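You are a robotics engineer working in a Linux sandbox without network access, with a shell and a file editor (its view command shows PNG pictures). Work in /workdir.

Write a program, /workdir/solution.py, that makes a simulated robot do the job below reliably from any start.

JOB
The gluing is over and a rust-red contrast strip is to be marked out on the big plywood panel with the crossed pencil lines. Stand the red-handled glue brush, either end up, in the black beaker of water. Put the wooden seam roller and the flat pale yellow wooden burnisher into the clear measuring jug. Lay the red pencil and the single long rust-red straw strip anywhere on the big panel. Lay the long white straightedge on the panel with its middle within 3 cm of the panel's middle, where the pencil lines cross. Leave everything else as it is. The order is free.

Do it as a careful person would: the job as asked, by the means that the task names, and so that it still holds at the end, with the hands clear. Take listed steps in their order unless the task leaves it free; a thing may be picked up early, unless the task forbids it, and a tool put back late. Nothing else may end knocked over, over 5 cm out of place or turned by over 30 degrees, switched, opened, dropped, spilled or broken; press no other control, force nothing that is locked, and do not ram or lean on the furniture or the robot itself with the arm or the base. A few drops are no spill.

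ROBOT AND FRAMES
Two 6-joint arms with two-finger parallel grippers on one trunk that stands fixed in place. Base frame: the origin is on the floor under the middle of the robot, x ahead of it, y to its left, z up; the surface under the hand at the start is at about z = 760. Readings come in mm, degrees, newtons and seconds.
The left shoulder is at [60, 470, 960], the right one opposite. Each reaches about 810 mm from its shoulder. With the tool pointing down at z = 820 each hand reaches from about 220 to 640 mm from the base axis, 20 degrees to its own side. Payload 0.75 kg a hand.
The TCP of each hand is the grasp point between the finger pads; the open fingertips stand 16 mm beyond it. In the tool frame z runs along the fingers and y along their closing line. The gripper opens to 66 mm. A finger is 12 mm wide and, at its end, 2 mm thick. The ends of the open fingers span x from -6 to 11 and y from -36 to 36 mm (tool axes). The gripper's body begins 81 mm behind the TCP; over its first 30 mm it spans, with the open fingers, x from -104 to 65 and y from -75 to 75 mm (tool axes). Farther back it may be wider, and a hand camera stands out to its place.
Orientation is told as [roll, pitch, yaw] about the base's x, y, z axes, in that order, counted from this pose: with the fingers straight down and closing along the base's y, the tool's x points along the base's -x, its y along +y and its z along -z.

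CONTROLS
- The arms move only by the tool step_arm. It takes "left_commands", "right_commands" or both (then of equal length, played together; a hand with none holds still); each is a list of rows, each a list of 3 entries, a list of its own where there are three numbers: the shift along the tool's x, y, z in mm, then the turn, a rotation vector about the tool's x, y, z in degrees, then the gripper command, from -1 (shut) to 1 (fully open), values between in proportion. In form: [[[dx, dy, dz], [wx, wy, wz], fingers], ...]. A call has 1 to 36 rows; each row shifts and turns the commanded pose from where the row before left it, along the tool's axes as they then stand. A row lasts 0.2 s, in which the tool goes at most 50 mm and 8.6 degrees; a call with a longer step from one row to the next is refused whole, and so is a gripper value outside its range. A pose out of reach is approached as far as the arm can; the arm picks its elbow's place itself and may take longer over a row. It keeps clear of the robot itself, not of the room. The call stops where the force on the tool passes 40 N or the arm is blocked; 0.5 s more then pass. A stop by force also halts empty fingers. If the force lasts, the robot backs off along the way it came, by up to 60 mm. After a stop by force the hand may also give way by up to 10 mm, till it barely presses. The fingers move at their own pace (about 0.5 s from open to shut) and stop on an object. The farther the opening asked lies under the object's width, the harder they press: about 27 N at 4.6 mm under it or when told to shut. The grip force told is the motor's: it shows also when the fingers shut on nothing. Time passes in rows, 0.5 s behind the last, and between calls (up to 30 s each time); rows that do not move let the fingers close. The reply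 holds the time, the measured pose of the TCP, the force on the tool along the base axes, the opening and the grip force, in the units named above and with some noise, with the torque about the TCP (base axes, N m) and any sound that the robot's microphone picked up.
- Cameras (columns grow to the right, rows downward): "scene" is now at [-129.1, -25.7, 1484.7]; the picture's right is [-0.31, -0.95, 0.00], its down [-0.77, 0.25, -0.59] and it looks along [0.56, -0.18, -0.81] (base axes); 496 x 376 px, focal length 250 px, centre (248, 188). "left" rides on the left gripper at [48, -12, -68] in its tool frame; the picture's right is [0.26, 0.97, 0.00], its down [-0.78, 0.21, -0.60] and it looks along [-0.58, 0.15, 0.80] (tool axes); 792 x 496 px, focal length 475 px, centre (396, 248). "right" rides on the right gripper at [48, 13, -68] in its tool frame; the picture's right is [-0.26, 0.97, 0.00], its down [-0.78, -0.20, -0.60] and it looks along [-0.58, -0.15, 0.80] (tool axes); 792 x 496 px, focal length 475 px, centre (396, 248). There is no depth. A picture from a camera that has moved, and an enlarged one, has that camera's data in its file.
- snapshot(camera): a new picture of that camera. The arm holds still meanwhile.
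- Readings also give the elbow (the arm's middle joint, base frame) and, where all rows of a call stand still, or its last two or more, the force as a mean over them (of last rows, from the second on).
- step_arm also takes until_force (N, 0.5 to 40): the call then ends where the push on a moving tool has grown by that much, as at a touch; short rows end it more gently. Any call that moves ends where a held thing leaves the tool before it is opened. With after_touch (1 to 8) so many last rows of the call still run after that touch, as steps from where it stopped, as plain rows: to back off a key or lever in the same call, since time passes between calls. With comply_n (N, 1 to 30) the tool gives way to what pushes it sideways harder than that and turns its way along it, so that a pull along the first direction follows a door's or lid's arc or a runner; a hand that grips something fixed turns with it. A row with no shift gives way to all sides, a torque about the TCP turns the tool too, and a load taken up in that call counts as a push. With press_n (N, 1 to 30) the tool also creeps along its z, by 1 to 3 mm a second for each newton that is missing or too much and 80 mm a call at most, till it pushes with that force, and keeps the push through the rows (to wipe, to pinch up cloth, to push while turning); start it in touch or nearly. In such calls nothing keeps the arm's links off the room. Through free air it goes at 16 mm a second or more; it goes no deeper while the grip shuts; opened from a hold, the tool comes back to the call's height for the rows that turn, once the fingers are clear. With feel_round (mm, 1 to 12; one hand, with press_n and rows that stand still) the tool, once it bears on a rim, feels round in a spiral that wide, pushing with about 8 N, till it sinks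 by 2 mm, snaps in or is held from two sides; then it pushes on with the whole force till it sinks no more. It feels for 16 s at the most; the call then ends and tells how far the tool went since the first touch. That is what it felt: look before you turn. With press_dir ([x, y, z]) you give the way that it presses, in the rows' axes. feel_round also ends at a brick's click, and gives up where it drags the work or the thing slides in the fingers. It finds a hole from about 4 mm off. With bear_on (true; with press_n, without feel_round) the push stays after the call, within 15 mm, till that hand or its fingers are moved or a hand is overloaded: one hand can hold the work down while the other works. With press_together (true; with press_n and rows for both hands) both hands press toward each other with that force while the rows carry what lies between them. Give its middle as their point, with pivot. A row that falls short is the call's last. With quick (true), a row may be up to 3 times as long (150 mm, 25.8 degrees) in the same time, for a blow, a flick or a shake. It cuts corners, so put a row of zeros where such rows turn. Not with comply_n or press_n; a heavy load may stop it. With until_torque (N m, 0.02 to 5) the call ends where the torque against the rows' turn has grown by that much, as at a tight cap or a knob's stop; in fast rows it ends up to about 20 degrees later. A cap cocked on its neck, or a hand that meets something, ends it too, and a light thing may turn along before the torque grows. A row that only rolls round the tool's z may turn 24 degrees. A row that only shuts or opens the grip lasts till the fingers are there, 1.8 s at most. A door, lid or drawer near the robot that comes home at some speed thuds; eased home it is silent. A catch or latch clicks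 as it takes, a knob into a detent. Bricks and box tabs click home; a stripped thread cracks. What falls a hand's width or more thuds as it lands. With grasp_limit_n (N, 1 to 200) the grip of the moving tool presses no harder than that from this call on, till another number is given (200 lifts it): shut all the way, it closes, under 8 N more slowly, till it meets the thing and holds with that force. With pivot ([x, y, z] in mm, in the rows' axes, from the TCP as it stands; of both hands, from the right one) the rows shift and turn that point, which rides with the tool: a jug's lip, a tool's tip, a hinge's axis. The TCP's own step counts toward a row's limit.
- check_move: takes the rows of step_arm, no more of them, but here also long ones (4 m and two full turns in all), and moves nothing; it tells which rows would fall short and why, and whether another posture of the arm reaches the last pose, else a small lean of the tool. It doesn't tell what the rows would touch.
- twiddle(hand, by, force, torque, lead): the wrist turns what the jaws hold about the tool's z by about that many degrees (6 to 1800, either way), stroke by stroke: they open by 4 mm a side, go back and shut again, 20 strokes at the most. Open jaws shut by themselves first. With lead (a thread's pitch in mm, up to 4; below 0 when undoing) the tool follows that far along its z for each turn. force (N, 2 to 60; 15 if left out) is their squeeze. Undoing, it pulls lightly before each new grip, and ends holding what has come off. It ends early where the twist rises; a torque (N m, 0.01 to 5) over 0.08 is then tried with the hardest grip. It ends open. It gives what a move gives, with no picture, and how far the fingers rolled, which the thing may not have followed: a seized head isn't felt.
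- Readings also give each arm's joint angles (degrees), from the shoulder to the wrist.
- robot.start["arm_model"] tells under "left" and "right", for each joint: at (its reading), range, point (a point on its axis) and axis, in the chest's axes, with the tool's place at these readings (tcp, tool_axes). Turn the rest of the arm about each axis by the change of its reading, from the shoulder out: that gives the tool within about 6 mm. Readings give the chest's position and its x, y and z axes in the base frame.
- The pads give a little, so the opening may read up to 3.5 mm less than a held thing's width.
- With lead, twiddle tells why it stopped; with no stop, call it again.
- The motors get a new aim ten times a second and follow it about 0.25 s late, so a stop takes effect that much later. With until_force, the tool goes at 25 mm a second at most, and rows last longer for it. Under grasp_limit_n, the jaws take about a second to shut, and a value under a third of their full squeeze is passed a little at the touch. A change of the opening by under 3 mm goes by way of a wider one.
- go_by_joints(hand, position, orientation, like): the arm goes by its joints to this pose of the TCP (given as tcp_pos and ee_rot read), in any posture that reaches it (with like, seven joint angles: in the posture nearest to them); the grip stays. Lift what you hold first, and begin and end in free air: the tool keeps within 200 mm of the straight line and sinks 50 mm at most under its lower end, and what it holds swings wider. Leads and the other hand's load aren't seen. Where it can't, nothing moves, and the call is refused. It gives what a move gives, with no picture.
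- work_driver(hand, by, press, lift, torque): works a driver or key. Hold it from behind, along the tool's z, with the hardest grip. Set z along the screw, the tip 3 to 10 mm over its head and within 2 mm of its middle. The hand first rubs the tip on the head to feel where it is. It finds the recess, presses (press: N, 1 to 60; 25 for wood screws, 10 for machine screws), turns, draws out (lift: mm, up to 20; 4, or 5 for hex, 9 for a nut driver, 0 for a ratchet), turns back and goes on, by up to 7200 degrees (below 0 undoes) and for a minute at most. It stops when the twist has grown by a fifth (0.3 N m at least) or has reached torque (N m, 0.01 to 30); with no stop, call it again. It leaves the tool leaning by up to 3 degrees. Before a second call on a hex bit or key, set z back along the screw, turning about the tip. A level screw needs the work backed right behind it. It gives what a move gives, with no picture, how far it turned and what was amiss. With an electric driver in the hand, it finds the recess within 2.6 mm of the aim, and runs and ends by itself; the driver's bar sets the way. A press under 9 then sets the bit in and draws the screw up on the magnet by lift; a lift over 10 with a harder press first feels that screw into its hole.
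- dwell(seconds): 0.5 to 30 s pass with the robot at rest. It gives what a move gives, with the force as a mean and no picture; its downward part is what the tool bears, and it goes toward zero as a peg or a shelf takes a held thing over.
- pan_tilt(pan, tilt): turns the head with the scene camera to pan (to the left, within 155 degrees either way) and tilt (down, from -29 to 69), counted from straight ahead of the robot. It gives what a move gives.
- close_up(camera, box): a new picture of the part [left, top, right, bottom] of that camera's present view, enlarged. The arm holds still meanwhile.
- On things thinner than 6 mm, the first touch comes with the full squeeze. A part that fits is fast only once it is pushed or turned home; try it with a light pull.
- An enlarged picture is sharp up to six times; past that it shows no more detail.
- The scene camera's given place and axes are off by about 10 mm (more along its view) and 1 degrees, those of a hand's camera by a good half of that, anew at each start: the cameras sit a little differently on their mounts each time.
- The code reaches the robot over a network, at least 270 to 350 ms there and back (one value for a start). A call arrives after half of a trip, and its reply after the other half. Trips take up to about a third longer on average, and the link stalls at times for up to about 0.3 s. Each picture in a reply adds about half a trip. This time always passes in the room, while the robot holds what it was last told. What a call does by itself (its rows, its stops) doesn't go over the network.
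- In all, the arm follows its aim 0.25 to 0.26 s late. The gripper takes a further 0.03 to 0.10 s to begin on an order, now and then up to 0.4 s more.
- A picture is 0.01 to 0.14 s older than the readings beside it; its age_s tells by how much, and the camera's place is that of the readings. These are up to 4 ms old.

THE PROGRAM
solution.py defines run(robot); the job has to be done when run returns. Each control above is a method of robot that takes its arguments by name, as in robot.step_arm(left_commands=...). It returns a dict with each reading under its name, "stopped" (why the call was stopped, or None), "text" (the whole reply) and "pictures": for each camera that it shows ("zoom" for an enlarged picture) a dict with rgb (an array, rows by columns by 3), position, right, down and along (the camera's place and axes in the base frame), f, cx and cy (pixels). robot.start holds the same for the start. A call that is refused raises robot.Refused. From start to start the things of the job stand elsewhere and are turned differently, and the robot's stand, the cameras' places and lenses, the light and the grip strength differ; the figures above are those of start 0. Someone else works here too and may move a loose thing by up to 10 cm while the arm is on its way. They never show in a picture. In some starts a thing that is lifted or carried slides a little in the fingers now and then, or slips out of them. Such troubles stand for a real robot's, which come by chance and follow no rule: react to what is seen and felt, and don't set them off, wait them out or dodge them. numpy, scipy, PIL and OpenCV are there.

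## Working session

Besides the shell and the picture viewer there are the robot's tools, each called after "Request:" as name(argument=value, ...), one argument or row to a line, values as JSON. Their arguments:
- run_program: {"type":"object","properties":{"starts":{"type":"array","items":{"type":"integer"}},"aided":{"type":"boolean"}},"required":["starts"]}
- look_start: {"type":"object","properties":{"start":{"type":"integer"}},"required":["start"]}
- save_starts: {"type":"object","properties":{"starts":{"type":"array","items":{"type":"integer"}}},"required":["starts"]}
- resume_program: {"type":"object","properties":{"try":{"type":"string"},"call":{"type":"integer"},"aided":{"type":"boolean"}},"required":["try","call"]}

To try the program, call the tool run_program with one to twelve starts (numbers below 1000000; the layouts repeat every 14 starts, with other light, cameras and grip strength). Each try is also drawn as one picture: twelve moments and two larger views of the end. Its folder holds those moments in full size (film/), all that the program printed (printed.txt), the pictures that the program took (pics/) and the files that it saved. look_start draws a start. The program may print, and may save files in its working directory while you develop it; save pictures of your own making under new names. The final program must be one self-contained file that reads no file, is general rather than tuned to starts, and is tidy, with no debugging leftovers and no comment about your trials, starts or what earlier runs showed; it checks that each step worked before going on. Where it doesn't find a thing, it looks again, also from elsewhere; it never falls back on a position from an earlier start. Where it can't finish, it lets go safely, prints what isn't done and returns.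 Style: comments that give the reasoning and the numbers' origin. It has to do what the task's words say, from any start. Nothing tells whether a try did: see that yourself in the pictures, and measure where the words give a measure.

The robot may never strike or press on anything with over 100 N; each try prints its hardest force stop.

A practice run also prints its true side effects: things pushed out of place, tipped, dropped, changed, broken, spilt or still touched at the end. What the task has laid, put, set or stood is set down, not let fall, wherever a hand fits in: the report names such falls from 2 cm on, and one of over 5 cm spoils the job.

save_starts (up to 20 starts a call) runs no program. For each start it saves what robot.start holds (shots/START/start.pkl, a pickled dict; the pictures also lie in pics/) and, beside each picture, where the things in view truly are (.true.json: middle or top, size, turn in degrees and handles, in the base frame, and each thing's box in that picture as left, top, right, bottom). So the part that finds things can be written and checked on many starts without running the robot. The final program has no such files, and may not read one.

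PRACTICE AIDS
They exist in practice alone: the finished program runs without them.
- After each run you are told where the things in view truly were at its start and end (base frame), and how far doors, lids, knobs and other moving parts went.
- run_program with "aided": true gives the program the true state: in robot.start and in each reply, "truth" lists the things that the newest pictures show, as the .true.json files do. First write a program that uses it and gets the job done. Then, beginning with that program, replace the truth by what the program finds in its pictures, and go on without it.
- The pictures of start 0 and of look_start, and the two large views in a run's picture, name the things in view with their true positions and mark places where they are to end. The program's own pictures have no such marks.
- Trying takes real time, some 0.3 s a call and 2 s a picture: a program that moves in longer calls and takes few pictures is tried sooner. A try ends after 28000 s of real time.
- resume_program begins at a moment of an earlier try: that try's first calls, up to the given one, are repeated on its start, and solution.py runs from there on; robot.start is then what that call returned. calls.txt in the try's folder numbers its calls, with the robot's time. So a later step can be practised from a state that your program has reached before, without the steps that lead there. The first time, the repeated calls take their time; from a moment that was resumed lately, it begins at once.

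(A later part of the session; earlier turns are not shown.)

```bash
cd /workdir && cat src/c_map.py src/d_things.py
```

```text
# ---------------------------------------------------------------- the map and the arm's errors

class Scene:
    """The head camera, with its pose corrected on the panel."""

    def __init__(self, robot):
        self.robot = robot
        self.rise, self.tilt = 0.0, np.eye(3)
        # The head stays like this throughout, so that one correction holds for all pictures.
        robot.pan_tilt(pan=-12, tilt=48)
        self.whole = robot.snapshot(camera='scene')['pictures']['scene']

    def view(self, picture):
        told = View(picture)
        return View(picture, told.place + self.rise * UP, self.tilt @ told.axes)

    def look(self, point, half_width=200):
        whole = self.view(self.whole)
        h, w = whole.rgb.shape[:2]
        half = whole.f * half_width / ((point - whole.place) @ whole.axes[:, 2]) * np.array([1, h / w])
        middle = np.clip(whole.pixel(point), half, np.array([w, h]) - half - 1)
        box = [int(round(v)) for v in np.r_[middle - half, middle + half]]
        return self.view(self.robot.close_up(camera='scene', box=box)['pictures']['zoom'])

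    def survey(self):
        """Six overlapping close-ups of the bench, about 1 mm to the pixel."""
        return [self.look(np.array([x, y, TABLE]))
                for x, ys in ((400, (-550, -240, 70)), (690, (-590, -270, 50))) for y in ys]

    def level(self, views):
        """Finds the panel. Its known size and right angles tell this camera's height and tilt."""
        grid = Grid(BENCH_LOW, BENCH_HIGH, 4)
        rgb, seen = grid.drape(views, PANEL)
        r, g, b = rgb.transpose(2, 0, 1)
        vote = -1.0 * (seen & (rgb.mean(2) < 110))
        vote[(r > 150) & (b > 0.62 * r) & (b < 0.93 * r) & (g - b < 0.62 * (r - b))] = 1
        best = (-np.inf,)
        for angle in range(0, 180, 2):
            shape = np.zeros((131, 131), np.float32)
            for rim, value in ((12, -0.7), (0, 1)):
                size = tuple((np.array(PANEL_HALF) + rim) * 2 / grid.step)
                corners = np.rint(16 * cv2.boxPoints(((65, 65), size, angle))).astype(np.int32)
                cv2.fillConvexPoly(shape, corners, value, shift=4)
            score = cv2.filter2D(vote.astype(np.float32), -1, shape, borderType=cv2.BORDER_CONSTANT)
            best = max(best, (score.max(), cv2.minMaxLoc(score)[3], angle))
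        x = np.r_[grid.place(best[1]), best[2], 0, 0, 0]       # middle, angle, rise, two tilts
        origin = View(self.whole).place
        for reach in (30, 18, 10, 8):
            rays, sides = panel_edges([self.view(v.picture) for v in views], x[:2], x[2], reach)
            if np.bincount(sides, minlength=4).min() < (3 if reach < 15 else 0) or len(sides) < 40:
                raise Setback('the panel is not to be seen')
            rays = rays @ self.tilt
            spread = np.array([20, 2, 2] if reach < 15 else [3, 0.2, 0.2])

            def misfit(x):
                edge = along_ray(origin + x[3] * UP, rays @ turn([x[4], x[5], 0]).T, PANEL)[:, :2]
                out = ((edge - x[:2]) * unit(x[2] + 90 * sides)).sum(1) - np.take(PANEL_HALF, sides % 2)
                return np.r_[out, x[3:] / spread]

            x = least_squares(misfit, x, loss='soft_l1', f_scale=0.5).x
            self.rise, self.tilt = x[3], turn([x[4], x[5], 0])
        return Panel(x[:2], x[2])


class Panel:
    def __init__(self, middle, angle):
        self.middle, self.angle = middle, angle

    def inset(self, points):
        """How far points lie inside the panel's edge; below 0 outside."""
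        own = (np.asarray(points)[..., :2] - self.middle) @ np.array([unit(self.angle), unit(self.angle + 90)]).T
        return (np.array(PANEL_HALF) - np.abs(own)).min(-1)

    def floor(self, points):
        return np.where(self.inset(points) > 0, PANEL, TABLE)


def panel_edges(views, middle, angle, reach):
    """Rays through the panel's top edge, where bare wood gives way to the dark bench, and their sides."""
    rays, sides = [], []
    across = np.arange(-reach, reach, 0.25)
    for side in range(4):
        out, along = unit(angle + 90 * side), unit(angle + 90 * side + 90)
        stations = np.arange(12 - PANEL_HALF[1 - side % 2], PANEL_HALF[1 - side % 2] - 11, 6)
        points = at_height(middle + out * (PANEL_HALF[side % 2] + across[:, None])
                           + along * stations[:, None, None], PANEL)
        for view in views:
            pixels = view.pixel(points)
            colours = sample(view.rgb.astype(np.float32), pixels)
            for i in np.nonzero((view.margin(pixels) > 2).all(1))[0]:
                level = colours[i].mean(1)
                wood = np.median(level[:12])
                r, _, b = colours[i, :12].mean(0)
                if wood < 120 or level[:12].std() > 6 or level[-8:].mean() > 0.45 * wood or not 0.6 < b / r < 0.93:
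                    continue
                # The first fall in brightness is the top edge; the plywood's side may follow it.
                near = np.abs(np.arange(len(level)) - np.argmax(level < 0.86 * wood)) <= 6
                weight = np.clip(-np.gradient(level), 0, None) ** 2 * near
                rays.append(weight @ points[i] / weight.sum() - view.place)
                sides.append(side)
    return np.array(rays), np.array(sides, int)


def bench_grain(grid, views):
    """The dark bench top's mottling at unit contrast, and where it is to be seen."""
    rgb, seen = grid.drape(views, TABLE, [blur(v.rgb, 1.1) for v in views])
    bare = seen & ~grow((np.ptp(rgb, axis=2) > 22) | (rgb.mean(2) > 115), 5 / grid.step)
    # Seen at less than 30 degrees the mottling is too smeared to match.
    bare &= length(grid.xy - views[0].place[:2]) < 1.8 * (views[0].place[2] - TABLE)

    def mean(image, mm):
        return blur(image * bare, mm / grid.step) / (blur(bare, mm / grid.step) + 1e-4)

    level = np.log(rgb.mean(2) + 4)
    detail = mean(level, 1.5) - mean(level, 12)
    return (detail / np.sqrt(mean(detail ** 2, 18) + 1e-5) * bare).astype(np.float32), bare


class Calibration:
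    """Fits the arm's error model so that the hand camera sees the bench as the map has it."""

    # TCP, then the arguments of pointing(). These poses bend every joint both ways and show
    # the bench from all sides; the fingertips stay over 220 mm above it.
    POSES = [((330, -520, 1050), 0, 0, 0), ((520, -350, 1010), -80, 25, 60), ((470, -200, 1020), -25, 25, -10),
             ((410, -130, 1030), 25, 0, 0), ((340, -30, 1040), 55, 10, 100), ((450, -40, 1010), 140, 25, 60),
             ((300, -230, 1060), 95, 0, 0), ((520, -430, 1010), 150, 10, 0), ((400, -580, 1010), 75, 20, -60),
             ((300, -330, 1010), -15, 20, 130), ((330, -420, 1000), -60, 0, 0)]

    def __init__(self, arm, views):
        self.arm = arm
        self.grid = Grid(np.array(BENCH_LOW) - 100, np.array(BENCH_HIGH) + 100, 2)
        self.grain, self.bare = bench_grain(self.grid, views)
        self.shots, self.pairs = [], []

    def match(self, shot, half, reach):
        """Pixels of a shot, and the places on the map where their patches of bench lie."""
        view = self.arm.view(shot)
        grain, bare = bench_grain(self.grid, [view])
        seen, found = [], []
        edge = half + reach
        for y in range(edge, self.grid.shape[0] - edge, 12):
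            for x in range(edge, self.grid.shape[1] - edge, 12):
                patch = np.s_[y - half:y + half + 1, x - half:x + half + 1]
                if not bare[y, x] or bare[patch].mean() < 0.6 or self.bare[patch].mean() < 0.4:
                    continue
                score = cv2.matchTemplate(self.grain[y - edge:y + edge + 1, x - edge:x + edge + 1],
                                          grain[patch], cv2.TM_CCORR_NORMED)
                _, peak, _, (i, j) = cv2.minMaxLoc(score)
                if peak < 0.35 or not (0 < i < 2 * reach and 0 < j < 2 * reach):
                    continue
                fine = [(a - c) / (2 * (a - 2 * b + c) - 1e-9) for a, b, c in (score[j, i - 1:i + 2], score[j - 1:j + 2, i])]
                middle = np.argwhere(bare[patch]).mean(0)[::-1] + [x - half, y - half]
                seen.append(middle)
                found.append(middle + [i - reach, j - reach] + fine)
        if len(seen) < 10:
            return None
        seen, found = self.grid.place(seen), self.grid.place(found)
        # True matches all agree on one mapping of the plane.
        agree = cv2.findHomography(seen, found, cv2.RANSAC, 3.0 if reach > 10 else 1.5)[1]
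        if agree is None or agree.sum() < 10:
            return None
        agree = agree[:, 0] > 0
        return shot[1], view.ray(view.pixel(at_height(seen[agree], TABLE))) @ view.axes, found[agree]

    def misses(self, errors, pair):
        q, rays, found = pair
        place, axes = self.arm.camera_pose(q, errors)
        return along_ray(place, rays @ axes.T, TABLE)[:, :2] - found

    def fit(self, scale):
        """Returns how many shots the model explains to 1.5 mm."""
        def misfit(errors):
            # The patches of one shot overlap and share its errors, so a shot counts as about 20 of them.
            each = [self.misses(errors, pair).ravel() * min(1, np.sqrt(20 / len(pair[2]))) for pair in self.pairs]
            return np.concatenate(each + [0.5 * errors / Arm.SPREAD])

        self.arm.errors = least_squares(misfit, self.arm.errors, loss='cauchy', f_scale=scale).x
        return sum(np.median(length(self.misses(self.arm.errors, pair))) < 1.5 for pair in self.pairs)

    def solve(self):
        # The first search covers the 6 degrees that the hand may be off; later ones only refine.
        for half, reach, scale in ((22, 26, 5.0), (20, 12, 2.0), (16, 4, 0.7)):
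            self.pairs = [pair for pair in (self.match(shot, half, reach) for shot in self.shots) if pair]
            good = self.fit(scale) if self.pairs else 0
        return good

    def run(self):
        for shift in ((0, 0, 0), (-30, 25, 30)):       # a second round, from elsewhere, if need be
            for p, *orientation in self.POSES:
                self.arm.swing(self.arm.joints(np.add(p, shift), pointing(*orientation)))
                self.shots.append(self.arm.shoot())
            if self.solve() >= 6:
                return
        raise Setback('the hand camera could not be matched to the bench')


# ---------------------------------------------------------------- finding the things

def tints(rgb):
    """How much each pixel has of each colour. Hue and saturation withstand shade and exposure."""
    r, g, b = blur(rgb, 0.6).transpose(2, 0, 1)
    hue = (g - b) / np.maximum(r - b, 1)       # 0 is red and 1 yellow; the plywood is at 0.37
    saturation = (r - b) / (r + 10)            # the plywood's is 0.2
    lit = ramp(r, 50, 90)
    yellowness = ramp((g - b) / (r + 60), 0.115, 0.155) * lit      # shadows on the plywood stay under this
    return {'red': ramp(hue, 0.21, 0.15) * ramp(saturation, 0.25, 0.45) * lit,
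            'rust': ramp(hue, 0.12, 0.19) * ramp(hue, 0.40, 0.33) * ramp(saturation, 0.28, 0.45) * lit,
            'beech': ramp(hue, 0.36, 0.44) * ramp(hue, 0.70, 0.60) * yellowness,
            'yellow': ramp(hue, 0.47, 0.57) * yellowness,
            'white': ramp(saturation, 0.12, 0.06) * ramp(saturation, -0.2, -0.12) * ramp(r, 110, 150)}


class Kind:
    """A long thing. Outlines are pairs of (mm along it from its middle, half width there)."""

    def __init__(self, name, thickness, flank, hold, outline, droop=0.0, **coloured):
        self.name, self.thickness = name, thickness
        self.hold = hold           # the stretch along it that is good to grip
        self.droop = droop         # how far its ends hang when it is carried
        self.flank = flank         # heights of its near and far contour in a slanting view
        self.outline = np.array(outline, float).T
        self.half = self.outline[0, -1]
        self.stations = np.linspace(-self.half, self.half, int(self.half / 4) * 2 + 1)
        # For each colour, points that have it (weight 1) and points round it that do not (-1):
        # rows of place along and across, weight, and the outline's normal along and across.
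        self.probes = {}
        for tint, edge in coloured.items():
            along, half = np.array(edge, float).T
            s = np.linspace(along[0] + 1, along[-1] - 1, int(np.clip(np.ptp(along) / 5, 3, 30)))
            w = np.interp(s, along, half)
            points = [(s, side * across, weight, 0, side) for side in (-1, 1)
                      for across, weight in ((0.3 * w, 1), (w - 1.2, 1), (w + 2, -1), (w + 5, -1))]
            points += [(along[end] + way * beyond, np.linspace(-0.6, 0.6, 4) * half[end], weight, way, 0)
                       for end, way in ((0, -1), (-1, 1)) for beyond, weight in ((-2, 1), (2.5, -1))]
            self.probes[tint] = np.concatenate([np.stack(np.broadcast_arrays(*p), 1) for p in points])

    def half_width(self, s):
        return np.interp(s, *self.outline)


# Sizes as measured in the pictures. The brush runs from handle to bristles, the roller from
# handle to wheel (its wire frame included), the burnisher from its blunt to its pointed end.
BRUSH = Kind('glue brush', 8, (-2.5, 2.5), (-70, 25), [(-91, 3), (-22, 6.2), (30, 4.2), (44, 10), (91, 10.5)],
             red=[(-91, 3), (-22, 6.2), (30, 4.2), (44, 9.3)], yellow=[(67, 10), (91, 10)])
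HANDLE = [(-74.5, 3), (-70.5, 10.5), (-27, 12.3), (-10, 11.5), (8, 10), (28.5, 7.5)]
ROLLER = Kind('seam roller', 26, (-4, 4), (-61, 20), HANDLE + [(33, 8), (36, 25), (61, 25), (74.5, 19)],
              beech=HANDLE + [(31, 2), (42, 2), (45, 18), (74.5, 18)])
BURNISHER = Kind('burnisher', 9, (-3, 3), (-62, 50), [(-75, 10.5), (50, 12.7), (68, 8), (75, 2)],
                 yellow=[(-75, 10.5), (50, 12.7), (68, 8), (75, 2)])
PENCIL = Kind('pencil', 7.5, (-1.5, 1.5), (-45, 45), [(-86, 3.8), (86, 3.8)],
              red=[(-63, 3.8), (73, 3.8)], beech=[(73, 3.5), (85, 1.5)])
STRAW = Kind('rust straw', 0.5, (0, 0), (-25, 25), [(-140, 4.5), (140, 4.5)], 35, rust=[(-140, 4.5), (140, 4.5)])
STRAIGHTEDGE = Kind('straightedge', 8, (4, 4), (-60, 60), [(-209, 20), (209, 20)], white=[(-205, 20), (205, 20)])
KINDS = [ROLLER, BURNISHER, BRUSH, STRAIGHTEDGE, PENCIL, STRAW]
LOOK_ALIKES = [{BRUSH, PENCIL}, {ROLLER, BURNISHER}]
FOUND = 0.5                    # a thing's own outline scores 0.7 to 0.95, chance likenesses under 0.5


class Thing:
    """A thing's pose: its middle, and axes along it, across it and through its thickness."""

    def __init__(self, kind, middle, axes, score=1.0):
        self.kind, self.middle, self.axes, self.score = kind, middle, axes, score

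    @property
    def yaw(self):
        return bearing(self.axes[..., 0])

    def at(self, s, across=0.0, up=0.0):
        return spread_out(self.middle, self.axes, xyz(s, across, up))

    def pieces(self):
        """Its hull in four lengths, each of them about convex."""
        return np.array_split(self.hull().reshape(4, -1, 3), 4, axis=1)

    def hull(self):
        """Points on its four long edges; seen from the side, its ends are rounded."""
        kind, s = self.kind, self.kind.stations
        half = np.minimum(kind.thickness / 2, kind.thickness / 5 + kind.half - np.abs(s))
        return np.concatenate([self.at(s, a * kind.half_width(s), b * half) for a in (-1, 1) for b in (-1, 1)], -2)


def resting(kind, xy, yaw, panel):
    """The thing as it lies there: on the bench, on the panel, or tipped over the panel's edge."""
    s = kind.stations
    flat = Thing(kind, at_height(xy, 0), rot('z', yaw))
    floor = np.max([panel.floor(flat.at(s, side * 0.5 * kind.half_width(s))) for side in (-1, 1)], 0)
    # It comes to rest on the line that clears the floor everywhere and holds its middle lowest.
    slopes = np.array(sorted(np.linspace(-0.15, 0.15, 61), key=abs))
    heights = (floor - slopes[:, None] * s).max(1)
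    i = np.argmin(heights.round(2))
    return Thing(kind, at_height(xy, heights[i] + kind.thickness / 2), flat.axes @ rot('y', -np.degrees(slopes[i])))


def probe_points(probes, poses, heights):
    """Where the probes lie for each of a batch of poses (x, y, yaw)."""
    x = poses[:, None]
    return at_height(x[..., :2] + probes[:, :1] * unit(x[..., 2]) + probes[:, 1:2] * unit(x[..., 2] + 90), heights)


def refine(thing, views, panel, share=0.4):
    """Fits the outline to the views, which have to show that share of it."""
    kind = thing.kind
    start = np.r_[thing.middle[:2], thing.yaw]
    parts = []
    for view in views:
        for tint, probes in kind.probes.items():
            points = thing.at(probes[:, 0], probes[:, 1])
            seen = view.margin(view.pixel(points)) > 4
            if seen.any():
                view.tints = view.tints or tints(view.rgb)
                far = (((points - view.place) @ thing.axes)[:, :2] * probes[:, 3:]).sum(1) > 0
                image = blur(view.tints[tint], 0.8 * view.f / length(thing.middle - view.place))
                parts.append((view, probes[seen], (points[:, 2] + np.take(kind.flank, far))[seen], image))
    weight = sum((part[1][:, 2] > 0).sum() for part in parts)
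    if weight < share * sum((probes[:, 2] > 0).sum() for probes in kind.probes.values()):
        return Thing(kind, thing.middle, thing.axes, 0.0)

    def match(poses):
        return sum(sample(image, view.pixel(probe_points(probes, poses, heights))) @ probes[:, 2]
                   for view, probes, heights, image in parts) / weight

    # What the views leave open stays as it was: a shift of 10 mm costs a little of the score.
    scale = np.array([10, 10, 600 / kind.half])
    best = climb(lambda poses: match(poses) - 0.01 * (((poses - start) / scale) ** 2).sum(1), start, 0.35 * scale, 7, 120)
    # Only the ends tell the place along it, so that is searched by itself.
    slides = np.arange(-kind.half, kind.half, 1.0)
    poses = best + slides[:, None] * np.r_[unit(best[2]), 0]
    scores = match(poses)
    best = poses[np.argmax(ndimage.gaussian_filter1d(scores, 2) - 0.002 * np.abs((poses - start)[:, :2] @ unit(best[2])))]
    found = resting(kind, best[:2], best[2], panel)
    found.score = scores.max()
    return found


def trace_straw(grid, maps, panel):
    """Bent or on edge, the straw fits its outline no more, but it is still the one long thin rust line."""
    # Fringes of that colour also run along the pencil and along the panel's edge.
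    line = (maps['rust'] > 0.5) & ~grow(maps['red'] > 0.5, 2) & (np.abs(panel.inset(grid.xy)) > 2)
    blobs = ndimage.label(grow(line, 4))[0][line]
    for blob in np.nonzero(np.bincount(blobs) > 200)[0]:
        xy = grid.xy[line][blobs == blob]
        way = np.linalg.svd(xy - xy.mean(0), full_matrices=False)[2][0]
        s = xy @ way
        if 1.6 < np.ptp(s) / STRAW.half < 2.2 and len(xy) * grid.step ** 2 < 14 * np.ptp(s):
            nearest = np.argsort(np.abs(s - (s.min() + s.max()) / 2))[:40]
            return {STRAW: resting(STRAW, xy[nearest].mean(0), bearing(way), panel)}
    return {}


def find_things(views, panel, kinds=KINDS):
    """The things that show in views taken from one place, by kind."""
    grid = Grid((BENCH_EDGE, BENCH_LOW[1]), BENCH_HIGH, 1.5)
    maps = tints(grid.drape(views, PANEL + 2)[0])
    matches = []
    for kind in kinds:
        # Any pixel of the main colour may be the middle, with the thing running as the edges there do.
        image = maps[next(iter(kind.probes))]
        gy, gx = np.gradient(blur(image, 1.5))
        grain = np.degrees(np.arctan2(blur(2 * gx * gy, 14), blur(gx * gx - gy * gy, 14))) / 2 + 90
        cells = np.argwhere((image > 0.5) & (grid.xy[..., 0] > BENCH_EDGE + 30))
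        cells = tuple(cells[::len(cells) // 4000 + 1].T)
        if len(cells[0]) == 0:
            continue
        poses = np.concatenate([np.c_[grid.xy[cells], grain[cells] + flip] for flip in (0, 180)])
        scores = sum(sample(maps[tint], grid.cell(probe_points(probes, poses, PANEL))) @ probes[:, 2]
                     for tint, probes in kind.probes.items())
        for _ in range(4):
            x = poses[np.argmax(scores)]
            scores[(length(poses[:, :2] - x[:2]) < 0.7 * kind.half) & (np.abs(wrap(poses[:, 2] - x[2])) < 20)] = -np.inf
            match = refine(resting(kind, x[:2], x[2], panel), views, panel)
            if match.score > 0.3:       # once more, as its height is known only once its place is
                matches.append(refine(match, views, panel))
    found = {}
    for match in sorted(matches, key=lambda thing: -thing.score):
        taken = any({match.kind, kind} in LOOK_ALIKES and abs(wrap(match.yaw - other.yaw, 180)) < 10
                    and (np.abs((match.middle - other.middle) @ other.axes)[:2] < (80, 6)).all()
                    for kind, other in found.items())
        if match.score > FOUND and match.kind not in found and not taken:
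            found[match.kind] = match
    if STRAW in kinds and STRAW not in found:
        found.update(trace_straw(grid, maps, panel))
    return found


class Vessel:
    """A round vessel: inner radius at its floor and rim, and the circles (z, radius) that show."""

    def __init__(self, name, floor, rim, radii, circles, handle=None):
        self.name, self.floor, self.rim, self.radii = name, floor, rim, radii
        self.circles, self.handle = circles, handle
        self.xy, self.spout, self.contents = None, None, {}

    def radius(self, z):
        return np.interp(z, (self.floor, self.rim), self.radii)

    def find(self, viewpoints, low=BENCH_LOW, high=BENCH_HIGH):
        """Its place and how well its circles show; `viewpoints` holds a list of views for each."""
        grid = Grid(np.array(low) - 70, np.array(high) + 70, 1.5)
        total = 0.0
        for views in viewpoints:
            for z, radius in self.circles:
                rgb, seen = grid.drape(views, z)
                # Both vessels are colourless and dim, which the round rolls of tape are not.
                plain = ~grow(~seen | (np.ptp(rgb, axis=2) > 0.2 * rgb.max(2) + 14) | (rgb.mean(2) > 190), 2)
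                gy, gx = np.gradient(blur(np.log(rgb.mean(2) + 10), 0.7))
                edge = (gx + 1j * gy) ** 2
                edge = edge / (np.abs(edge) + 0.025 ** 2) * plain       # strong edges count no more than fair ones
                reach = int(radius / grid.step) + 3
                y, x = np.mgrid[-reach:reach + 1, -reach:reach + 1]
                ring = np.exp(-(np.hypot(x, y) - radius / grid.step) ** 2 / 1.5)
                ring = ring / ring.sum() * np.exp(2j * np.arctan2(y, x))
                for part in (np.real, np.imag):
                    total = total + cv2.filter2D(part(edge).astype(np.float32), -1, part(ring).astype(np.float32),
                                                 borderType=cv2.BORDER_CONSTANT)
        peak = np.array(cv2.minMaxLoc(total)[3])
        near = np.clip(total - 0.8 * total.max(), 0, None) * (length(grid.xy - grid.place(peak)) < 5)
        return np.tensordot(near, grid.xy, 2) / (near.sum() + 1e-9), total.max() / len(self.circles) / len(viewpoints)

    def rim_radius(self, way):
        """The spout is a bulge of 10.5 mm in the jug's rim."""
        return self.circles[0][1] + 10.5 * np.exp(-(wrap(way) / 16) ** 2)

    def find_spout(self, views):
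        """The clear handle hardly shows, but it is opposite the spout, and the rim shows as a light line."""
        ways, aside = np.arange(0, 360, 3), np.arange(-18, 19, 3)
        radii = self.rim_radius(aside) + np.array([-3.5, -0.5, 2.5])[:, None, None]
        line = at_height(self.xy + radii[..., None] * unit(ways[:, None] + aside), self.rim)
        total = 0.0
        for view in views:
            pixels = view.pixel(line)
            level = sample(np.log(blur(view.rgb.mean(2), 0.6) + 10), pixels)
            total = total + ((level[1] - level[::2].max(0)).clip(0, 0.05) * (view.margin(pixels[1]) > 6)).sum(1)
        return ways[np.argmax(total)]

    def points(self):
        """Points on its wall and, if it has them, on spout and handle."""
        heights = np.r_[self.rim - np.array([0, 10, 25, 45, 65]), np.arange(TABLE + 3, self.rim - 75, 20)]
        points = [at_height(self.xy + (self.radius(z) + 1.5) * unit(np.arange(0, 360, 8)), z) for z in heights]
        if self.handle:
            aside = np.arange(-18, 19, 6)
            points.append(at_height(self.xy + self.rim_radius(aside)[:, None] * unit(self.spout + aside), self.rim))
            z, r = np.array(self.handle, float).T
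            points += [at_height(self.xy - r[:, None] * unit(self.spout) + across * unit(self.spout + 90), z)
                       for across in (-13, 0, 13)]
        return np.concatenate(points)

    def content_points(self):
        return np.concatenate([np.zeros((0, 3))] + [thin_out(thing.hull(), 5) for thing in self.contents.values()])


# Sizes as measured in the pictures; the handle's outside as (z, distance from the jug's axis).
JUG = Vessel('jug', TABLE + 4, TABLE + 145, (45, 56.5), [(905, 59.5), (760, 50), (760, 39.5)],
             handle=[(896, 66), (897, 77), (894, 87), (885, 95), (870, 99), (850, 99), (830, 99), (810, 97)])
BEAKER = Vessel('beaker', TABLE + 4, TABLE + 85, (26, 33), [(844, 35), (809, 31), (762, 29)])


class Likeness:
    """Rates batches of poses of a thing off the bench, held or standing, against some views.

    A thing in plain view scores nearly 1, and one that is not there below 0.
    """

    def __init__(self, kind, views, place):
        self.kind, self.parts = kind, []
        for view in views:
            # Under the hand and in a vessel it is dark, so these tests go by the colour's ratios alone.
            r, g, b = blur(view.rgb, 0.8).transpose(2, 0, 1)
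            hue = (g - b) / np.maximum(r - b, 1)
            red = ramp((r - g) / (r + 12), 0.2, 0.3) * ramp(hue, 0.26, 0.18)
            wood = ramp((g - b) / (r + 25), 0.14, 0.22) * ramp(hue, 0.33, 0.43)
            pixels_per_mm = view.f / length(place - view.place)
            self.parts += [(view, probes, blur(red if tint == 'red' else wood, 0.8 * pixels_per_mm))
                           for tint, probes in kind.probes.items()]
        self.most = 0.65 * sum((probes[:, 2] > 0).sum() for _, probes, _ in self.parts)

    def __call__(self, things):
        total = 0.0
        for view, probes, image in self.parts:
            s, across, weight = probes[:, :3].T
            spine = things.at(s)
            normal = np.cross(things.axes[..., 0], things.middle - view.place)
            side = normal / length(normal)[..., None]
            # The probes are turned to face the camera and drawn in to the width that it sees.
            w, facing = self.kind.half_width(s), (side * things.axes[..., 1]).sum(-1, keepdims=True) ** 2
            seen = np.sqrt(w ** 2 * facing + np.minimum(w, self.kind.thickness / 2) ** 2 * (1 - facing))
            pixels = view.pixel(spine + side[:, None] * (across + across.clip(-w, w) * (seen / w - 1))[..., None])
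            tinted = sample(image, pixels)
            # A part seen end-on covers few pixels, and counts the less for it.
            share = length(normal)[:, None] / length(spine - view.place) * (view.margin(pixels) > 2)
            total = total + (np.where(weight > 0, tinted - 0.35, -0.5 * tinted) * share).sum(1)
        return total / self.most


def standing(kind, vessel, down, tilt, toward, spin, foot, aside, gap):
    """A thing with its `down` end (1 or -1) `gap` above the vessel's floor and its top tilted `toward`."""
    # Without spin, the face that lay upward, and the hand with it, looks away from the tilt.
    axes = rot('z', toward) @ rot('y', tilt) @ rot('z', spin + 90 * (down + 1)) @ rot('y', 90 * down)
    lowest = Thing(kind, np.zeros(3), axes).hull()[..., 2].min(-1)
    middle = turned(rot('z', toward), xyz(foot, aside, 0)) - (kind.half * down)[..., None] * axes[..., 0]
    return Thing(kind, at_height(vessel.xy + middle[..., :2], vessel.floor + gap - lowest), axes)


def find_standing(kind, vessel, views):
    """The pose, leaning on the vessel's wall, in which the thing fits the views best."""
    likeness = Likeness(kind, views, at_height(vessel.xy, vessel.rim))
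    low, high = vessel.radii

    def build(x):
        down, foot_way, foot_out, top_way, top_out, spin, gap = x.T
        foot = np.sqrt(foot_out)[..., None] * (low - 3) * unit(foot_way)
        run = top_out[..., None] * unit(top_way) - foot
        toward, tilt = bearing(run), np.degrees(np.arctan2(length(run), vessel.rim - vessel.floor))
        return standing(kind, vessel, np.where(down > 0, 1, -1), tilt, toward, spin,
                        (foot * unit(toward)).sum(-1), (foot * unit(toward + 90)).sum(-1), gap)

    x = search(lambda x: likeness(build(x)), [-1, -200, 0, -200, 0.5 * high, -100, 0],
               [1, 200, 1, 200, high + 10, 100, 12], count=10000, restarts=6)
    thing = build(x)
    thing.score = likeness(build(x[None]))[0]
    return thing
```

```bash
cd /workdir && cat src/e_space.py src/f_plan.py
```

```text
# ---------------------------------------------------------------- what is in the way

def foreground(view, panel):
    """Pixels that show neither the bare dark bench nor bare plywood."""
    r, g, b = blur(view.rgb, 0.8).transpose(2, 0, 1)
    top = np.maximum(r, b)
    inset = panel.inset(along_ray(view.place, view.ray(np.stack(np.indices(r.shape)[::-1], -1)), PANEL))
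    bench = (inset < 8) & ((top < 45) | (top < 125) & (np.abs(r - b) < 0.25 * top + 8))
    plywood = (inset > -12) & (r - b > 0.05 * r) & (g - b < 0.135 * (r + 60)) & (r - g < 0.3 * r + 10)
    return ~(bench | plywood)


def find_clutter(views, hand_views, panel, things, vessels):
    """Points on everything else that stands or lies on the bench.

    Such things fill all the space that the pictures leave them: a place is free once any
    camera sees bare bench or plywood through it.
    """
    masks = []
    for view in views:
        mask = foreground(view, panel).astype(np.uint8)
        for thing in things:
            for piece in thing.pieces():
                cv2.fillConvexPoly(mask, view.outline(piece), 0)
                cv2.polylines(mask, [view.outline(piece)], True, 0, 11)
        masks.append(mask)
    judges = list(zip(views, masks)) + [(view, foreground(view, panel).astype(np.uint8)) for view in hand_views]
    grid = Grid((BENCH_EDGE + 30, BENCH_LOW[1]), BENCH_HIGH, 3)
    floor = panel.floor(grid.xy)
    taken = grid.drape(views, floor, masks)[0][..., 0] > 0.5
    for vessel in vessels:
        taken &= length(grid.xy - vessel.xy) > vessel.radii[1] + 8
    taken = ndimage.binary_opening(taken, np.ones((2, 1))) | ndimage.binary_opening(taken, np.ones((1, 2)))
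    solid = [taken]
    generous = [(view, grow(mask, 1)) for view, mask in judges]
    for height in np.arange(7, 260, 6):
        taken = taken.copy()
        points = at_height(grid.xy[taken], floor[taken] + height)
        stays = np.ones(len(points), bool)
        for view, mask in generous:
            pixels = view.pixel(points)
            seen = view.margin(pixels) > 2
            stays[seen] &= mask[tuple(np.rint(pixels[seen]).astype(int).T[::-1])]
        taken[taken] = stays
        solid.append(taken)
    solid = np.array(solid)
    solid[0] &= grow(solid[1], 1) | (panel.inset(grid.xy) > 3)      # on the bench, mere glare has no height
    posts = []
    blobs, count = ndimage.label(grow(solid[7], 5))
    for blob in range(1, count + 1):
        cells = (blobs == blob) & solid[7]
        post = fit_post(grid.xy[cells].mean(0), judges) if cells.sum() > 60 else None
        if post is not None:
            xy, radius, top = post
            # What the hull has behind it, as the scene camera sees it, was only its shadow.
            away = unit(bearing(xy - views[0].place[:2]))
            behind = np.clip((grid.xy - xy) @ away, 0, top - TABLE + 10)
            solid &= length(grid.xy - xy - behind[..., None] * away) > radius + 15
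            rings = [(z, radius) for z in np.arange(top, TABLE, -9)] + [(top, radius * k) for k in (0.2, 0.5, 0.8)]
            posts += [at_height(xy + r * unit(np.arange(0, 360, 9)), z) for z, r in rings]
    level, row, column = np.nonzero(solid & ~ndimage.binary_erosion(solid))
    return np.concatenate(posts + [thin_out(at_height(grid.xy[row, column], floor[row, column] + 1 + 6 * level), 7)])


def fit_post(xy, judges):
    """Middle, radius and top of an upright round thing such as a stack of tape, if one fits the masks."""
    # Its contour: the far half of its top, its two sides, and the near half of its foot.
    angles = np.r_[np.linspace(-80, 80, 12), [-95] * 5, [95] * 5, np.linspace(110, 250, 8)]
    heights = np.r_[[1] * 12, np.tile(np.linspace(0.1, 0.9, 5), 2), [0] * 8]
    judges = [(view, blur(mask, 2)) for view, mask in judges if length(view.place[:2] - xy) > 110]

    def match(x):
        total, weight = 0.0, 20.0
        for view, mask in judges:
            out = unit(bearing(x[:, :2] - view.place[:2])[:, None] + angles)
            inner, outer = (view.pixel(at_height(x[:, None, :2] + (x[:, 2, None, None] + step) * out,
                                                 TABLE + heights * x[:, 3:])) for step in (-4, 4))
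            seen = np.minimum(view.margin(inner), view.margin(outer)) > 2
            total += ((sample(mask, inner) - sample(mask, outer)) * seen).sum(1)
            weight += seen.sum(1)
        return total / weight

    x = search(match, np.r_[xy - 45, 25, 40], np.r_[xy + 25, 65, 180], count=1000, restarts=2)
    taller = np.array([np.r_[x[:3], height] for height in range(40, 200, 2)])
    x = climb(match, taller[np.argmax(match(taller))], [2, 2, 1, 3], 5, 100)
    return (x[:2], x[2], TABLE + x[3]) if match(x[None])[0] > 0.4 else None


# The robot keeps its hand from its own stand's front edge (x, z) and from the arm's foot; found with check_move.
STAND_EDGE, FOOT_RADIUS = (152.0, 876.0), 122.0
FAR = 40.0                     # more room than this makes no difference


class Space:
    """Tells how much room, in mm, batches of poses leave to a cloud of obstacle points."""

    def __init__(self, arm, panel, points):
        self.arm, self.panel, self.points = arm, panel, points

    def around(self, place, radius):
        """The same space, with only what is near; this makes searches quick."""
        return Space(self.arm, self.panel, self.points[length(self.points[:, :2] - place[:2]) < radius])

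    def seen_from(self, p, R):
        return back(R).astype(np.float32) @ (self.points.T - p[..., None]).astype(np.float32)

    def hand_room(self, p, R, inner, outer):
        """For the hand with its fingers anywhere between two openings; the tips may touch the floor."""
        x, y, z = np.moveaxis(self.seen_from(p, R), -2, 0)
        inner, outer = np.float32(inner)[..., None] / 2, np.float32(outer)[..., None] / 2
        flare = np.clip((TIP - z) / 71, 0, 1)      # to 44 wide and 33 thick, 71 above the tip
        room = np.maximum.reduce([np.abs(x - 2.5 * (1 - flare)) - 6.5 - 15.5 * flare, inner - np.abs(y),
                                  np.abs(y) - outer - 3 - 30 * flare, z - TIP, -81 - z])
        for low, high in HAND_BOXES.tolist():
            room = np.minimum(room, np.maximum.reduce([np.abs(v - (a + b) / 2) - (b - a) / 2
                                                       for v, a, b in zip((x, y, z), low, high)]))
        corners = spread_out(p, R, HAND_CORNERS)
        return np.minimum(room.min(-1, initial=FAR), (corners[..., 2] - self.panel.floor(corners)).min(-1) - 4)

    def arm_room(self, q):
        """For the joints (a degree counting as 3 mm), from the robot's body, and for the forearm, 38 in radius."""
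        corners = spread_out(*forward(q)[:2], HAND_CORNERS)
        body = np.minimum((corners[..., ::2] - STAND_EDGE).max(-1), length(corners[..., :2] - SHOULDER[:2]) - FOOT_RADIUS)
        room = np.minimum.reduce([3 * leeway(q) + 6, 10 + 0.7 * (q[..., 2] - STRETCHED), body.min(-1) - self.arm.caution])
        elbow, wrist = forward(q + self.arm.errors[:6])[2:]
        tall = self.points[self.points[:, 2] > TABLE + 70][::3] - self.arm.errors[12:15]
        for share in (0, 0.15, 0.3, 0.5):
            place = wrist + share * (elbow - wrist)
            room = np.minimum(room, length(tall - place[..., None, :]).min(-1, initial=99) - 42)
        return np.minimum(room, FAR)

    def thing_room(self, thing):
        s, across, up = np.moveaxis(self.seen_from(thing.middle, thing.axes), -2, 0)
        kind = thing.kind
        return np.maximum.reduce([np.abs(s) - kind.half, np.abs(across) - kind.half_width(s),
                                  np.abs(up) - kind.thickness / 2]).min(-1, initial=FAR)

    def route(self, goal, grasp=None):
        """Joint stations from where the arm is to `goal`, as direct as leaves room."""
        arm = self.arm
        start = arm.q

        def room_at(q):
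            p, R = arm.true_pose(q)
            room = np.minimum(self.hand_room(p, R, 0, arm.opening), self.arm_room(q) + 10)
            lows = spread_out(p, R, fingertips(arm.opening))
            if grasp:
                load = grasp.load(p - grasp.kind.droop * UP, R)
                room, lows = np.minimum(room, self.thing_room(load)), np.concatenate([lows, load.hull()], -2)
            return np.minimum(room, lows[..., 2].min(-1) - PANEL)

        def raised(q, rise, draw):
            p, R = arm.true_pose(q)
            return arm.joints(p + rise * UP + draw * at_height(unit(bearing(SHOULDER - p)), 0), R)

        choices = [[]]
        for rise in (50, 100, 160, 230):
            for draw in (0, rise / 2):
                first, middle, last = (raised(q, rise, draw) for q in (start, (start + goal) / 2, goal))
                choices += [[middle], [first], [last], [first, last], [first, middle, last]]
        needed = min(25, room_at(np.array([start, goal])).min() - 3)
        best = (-np.inf, None)
        for vias in choices:
            stations = [start] + vias + [goal]
            path = np.array([q for a, b in zip(stations, stations[1:]) for q in arm.swing_path(a, b, 15)])
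            room = room_at(path).min()
            if room >= needed:
                return stations[1:]
            best = max(best, (room, stations[1:]), key=lambda pair: pair[0])
        if best[0] < 5:
            raise Setback('there is no free way for the arm')
        return best[1]

# ---------------------------------------------------------------- plans

SLACK = 6.0                    # between each open finger and the thing, on the way down
LET_GO = 4.0                   # and when letting go
HOVER = 45.0                   # height above a grasp or a laying place from which the hand comes straight down
ENOUGH, LEAST = 10.0, 3.0      # room that plans strive for, and the least they accept (the hand is true to 2 mm)


class Grasp:
    """The tool's place and axes in the frame of the thing that it holds."""

    def __init__(self, kind, place, axes, width):
        self.kind, self.place, self.axes, self.width = kind, place, axes, width
        self.opening = np.minimum(width + 2 * SLACK, FULL_OPENING)

    def tool(self, thing):
        return thing.middle + turned(thing.axes, self.place), thing.axes @ self.axes

    def load(self, p, R):
        axes = R @ back(self.axes)
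        return Thing(self.kind, p - turned(axes, self.place), axes)

    def tips_above_floor(self, thing, panel, opening):
        tips = spread_out(*self.tool(thing), np.concatenate([fingertips(self.width), fingertips(opening)], -2))
        return (tips[..., 2] - np.where(panel.inset(tips) > -4, PANEL, TABLE)).min(-1)

    def room(self, space, thing, opening, rise=HOVER):
        """For hand and arm at this grasp of the thing, and on the way straight up from it."""
        p, R = self.tool(thing)
        rooms = [space.hand_room(p + z * UP, R, self.width, opening) for z in (0, 20)]
        rooms += [space.arm_room(space.arm.joints(p + z * UP, R)) for z in (0, rise)]
        return np.minimum.reduce(rooms)


def find_grasp(grasp, p, R, views):
    """The grasp as the views show it now: between the flat pads a thing can slide and swing."""
    before = grasp.load(p, R)
    likeness = Likeness(grasp.kind, views, p)
    pads = p + R @ [2.5, 0, TIP - 4]

    def build(x):
        along, up, aside, swing = x.T
        swung = R @ rot('y', swing) @ R.T
        return Thing(grasp.kind, pads + turned(swung, before.middle - pads + turned(before.axes, xyz(along, aside, up))),
                     swung @ before.axes)

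    def score(x):
        # A change has to earn its place: one of the sizes here costs 4 % of a perfect match.
        return likeness(build(x)) - 0.04 * length(x / [8, 4, 2, 6])

    tops = np.array([climb(score, np.zeros(4), [4, 2, 1, 3]), search(score, [-40, -8, -2, -80], [40, 8, 2, 80])])
    best = tops[np.argmax(score(tops))]
    now = build(best)
    note('held', best, likeness(build(np.array([best, 0 * best]))))
    return Grasp(grasp.kind, (p - now.middle) @ now.axes, now.axes.T @ R, grasp.width)


def grasping(space, thing, s, lean, flip, roll=0.0, anywhere=False):
    """The fingers across a thing at `s`, their tips leaning toward its far end; and the room for that."""
    kind = thing.kind
    width = 2 * np.maximum(kind.half_width(s - 6), kind.half_width(s + 6))
    axes = rot('x', roll) @ pointing(180 * (np.asarray(flip) > 0), lean, 0)
    # The tips go down past its underside as far as the floor lets them, but stay 1.5 mm above
    # that, so as to leave any straw there alone. Only for the straw itself they go right down.
    depth = min(kind.thickness / 2 + 3, 10)
    lower_corner = 6 * np.abs(np.sin(np.radians(lean)))
    higher_finger = width / 2 * np.abs(np.sin(np.radians(roll)))
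    grasp = Grasp(kind, xyz(s, 0, lower_corner - higher_finger - depth) - axes @ [2.5, 0, TIP], axes, width)
    rise = np.maximum(1.5 * (kind is not STRAW) - grasp.tips_above_floor(thing, space.panel, grasp.opening), 0)
    grasp.place = grasp.place + rise[..., None] * UP
    bite = depth - rise + kind.thickness / 2       # how far the tips reach below its top
    # The fingers widen by 12 degrees a side; where they lean over a wider part they would close on that.
    flank = s - np.sign(lean) * (8 + depth * np.tan(np.radians(np.abs(lean) + 12)))
    room = np.minimum(ENOUGH + 3 * (bite - min(0.75 * kind.thickness, 18) + 2.5),
                      ENOUGH + 4 - 2 * (kind.half_width(flank) - width / 2))
    return grasp, room if anywhere else np.minimum(room, grasp.room(space, thing, grasp.opening))


def merit(*rooms):
    """The tightest spot decides; the others count a little, so that the search can make headway."""
    rooms = np.minimum(np.broadcast_arrays(*rooms), ENOUGH + 4)
    return np.minimum(rooms.min(0), ENOUGH) + 0.2 * rooms.mean(0)


class Plan:
    """How to grasp a thing, where it is to go, and the least room left at either end."""

    def __init__(self, thing, grasp, goal, rooms, vessel=None):
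        self.thing, self.grasp, self.goal, self.vessel = thing, grasp, goal, vessel
        self.room = np.minimum.reduce(np.broadcast_arrays(*rooms))


def plan_laying(space, thing, taken, held=None, then=None, anywhere=False):
    """To a place on the panel clear of the points `taken`, or for the straightedge to its middle.

    `held` is a grasp already made; `then` is one that has to be possible afterwards.
    With `anywhere`, the grasp need not be possible where the thing lies now.
    """
    kind, panel = thing.kind, space.panel
    here, there = space.around(thing.middle, 270), space.around(panel.middle, 330)
    # It had better not lie on the flat straws of the marquetry, but it may.
    z = there.points[:, 2] - PANEL
    flat = Space(space.arm, panel, there.points[z < 16])
    ground = Space(space.arm, panel, np.concatenate([there.points[(z >= 16) & (z < 70)], taken]))
    reach, most_roll = (6, 14) if kind is STRAIGHTEDGE else (170, 0)

    def build(x):
        s, lean, flip, roll, dx, dy, yaw = x.T
        grasp, picking = (held, FAR) if held else grasping(here, thing, s, lean, flip, roll, anywhere)
        goal = Thing(kind, at_height(panel.middle + x[..., 4:6], PANEL + kind.thickness / 2), rot('z', thing.yaw + yaw))
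        opening = grasp.width + 2 * LET_GO
        drop = np.maximum(-grasp.tips_above_floor(goal, panel, opening), 0)
        # A laid thing is given more room than the hand, as it may shift when it is let go.
        inset, free = panel.inset(goal.hull()).min(-1), ground.thing_room(goal)
        goal.middle = goal.middle + drop[..., None] * UP
        rooms = [picking, grasp.room(there, goal, opening), 0.7 * free, FAR if kind is STRAIGHTEDGE else 0.7 * inset]
        if then:
            rooms.append(then.room(there, goal, then.opening))
        # Near the middle and upright is the firmest grasp; a short carry is the safest.
        cost = 0.05 * np.abs(s) + (0.12 if kind is STRAW else 0.03) * np.abs(lean) + 0.1 * np.abs(roll) + 0.1 * drop
        cost += 0.004 * np.abs(yaw) + 0.003 * length(goal.middle - thing.middle)
        cost += 0.02 * (FAR - free) + 0.15 * np.maximum(ENOUGH - flat.thing_room(goal), 0)
        if kind is STRAIGHTEDGE:       # turned, it would sweep over the bench and cut the room for the straw
            cost += 0.1 * np.hypot(dx, dy) + 0.1 * np.abs(yaw)
        return Plan(thing, grasp, goal, rooms), merit(*rooms) - cost

    x = search(lambda x: build(x)[1], [kind.hold[0], -40, -1, -most_roll, -reach, -reach, -180],
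               [kind.hold[1], 40, 1, most_roll, reach, reach, 180], count=6000)
    plan = build(x)[0]
    plan.x = x
    return plan


def plan_standing(space, thing, vessel, held=None, anywhere=False):
    """Into a vessel: down to its floor and leaning close to its wall, so that it has no way to fall."""
    kind, panel = thing.kind, space.panel
    here, there = space.around(thing.middle, 270), space.around(vessel.xy, 190)
    there = Space(space.arm, panel, there.points[there.points[:, 2] > vessel.floor + 15])
    contents = Space(space.arm, panel, vessel.content_points())

    def build(x):
        s, lean, flip, down, tilt, toward, spin, foot, aside, gap = x.T
        down = np.where(down > 0, 1, -1)
        grasp, picking = (held, FAR) if held else grasping(here, thing, s, lean * down, flip, anywhere=anywhere)
        goal = standing(kind, vessel, down, tilt, toward, spin, foot, aside, gap)
        hull = goal.hull()
        wall = np.where(hull[..., 2] < vessel.rim + 3,
                        vessel.radius(hull[..., 2]) - length(hull[..., :2] - vessel.xy), FAR)
        beside = [contents.thing_room(Thing(kind, goal.middle + z * UP, goal.axes)) for z in (0, 25, 55, 90)]
        # It does no harm if the thing brushes the wall or what is in there; only the hand must not.
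        rooms = [picking, wall.min(-1) + 5, np.minimum.reduce(beside) + 5,
                 grasp.room(there, goal, grasp.width + 2 * LET_GO, vessel.rim - vessel.floor + 20)]
        topple = np.where(hull[..., 2] > vessel.rim - 50, wall, FAR).min(-1)
        cost = 0.3 * gap + 0.1 * topple + 0.03 * np.abs(lean)
        if kind is not BURNISHER:      # the brush is steadiest bristles down; wheel up, the roller blocks the jug
            cost += 3 * (down < 0)
        if vessel is BEAKER:       # the hand should not hide it from the head
            cost += np.maximum(unit(toward) @ unit(bearing(vessel.xy)) + 0.3, 0)
        cost += 1.5 * (grasp.axes[..., 0, 0] * down > 0)      # the hand camera should see the lower end
        return Plan(thing, grasp, goal, rooms, vessel), merit(*rooms) - cost

    r = vessel.radii[0]
    x = search(lambda x: build(x)[1], [kind.hold[0], -10, -1, -1, 6, -180, -80, 8 - r, 12 - r, 0],
               [kind.hold[1], 40, 1, 1, 30, 180, 80, 0.6 * r, r - 12, 16], count=6000, restarts=6)
    plan = build(x)[0]
    plan.x = x
    return plan


def plan_view(space, target):
    """A tool pose from which the hand camera sees the target past the fingers, as steeply as it can."""
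    arm = space.arm

    def build(x):
        heading, lean, toward, sideways = x.T
        R = pointing(heading, lean, toward)
        ray = turned(R @ arm.mount[1], xyz(sideways, -0.25, 1))       # in the picture's upper, free part
        ray /= length(ray)[..., None]
        p = target - 320 * ray - R @ arm.mount[0]
        room = np.minimum(space.hand_room(p, R, 0, FULL_OPENING) - 20, space.arm_room(arm.joints(p, R)))
        return (p, R), np.minimum(room, 15) - 10 * ray[..., 2] - np.abs(sideways)

    return build(search(lambda x: build(x)[1], [-180, 0, -180, -0.4], [180, 45, 180, 0.4], 1500, 2))[0]
```

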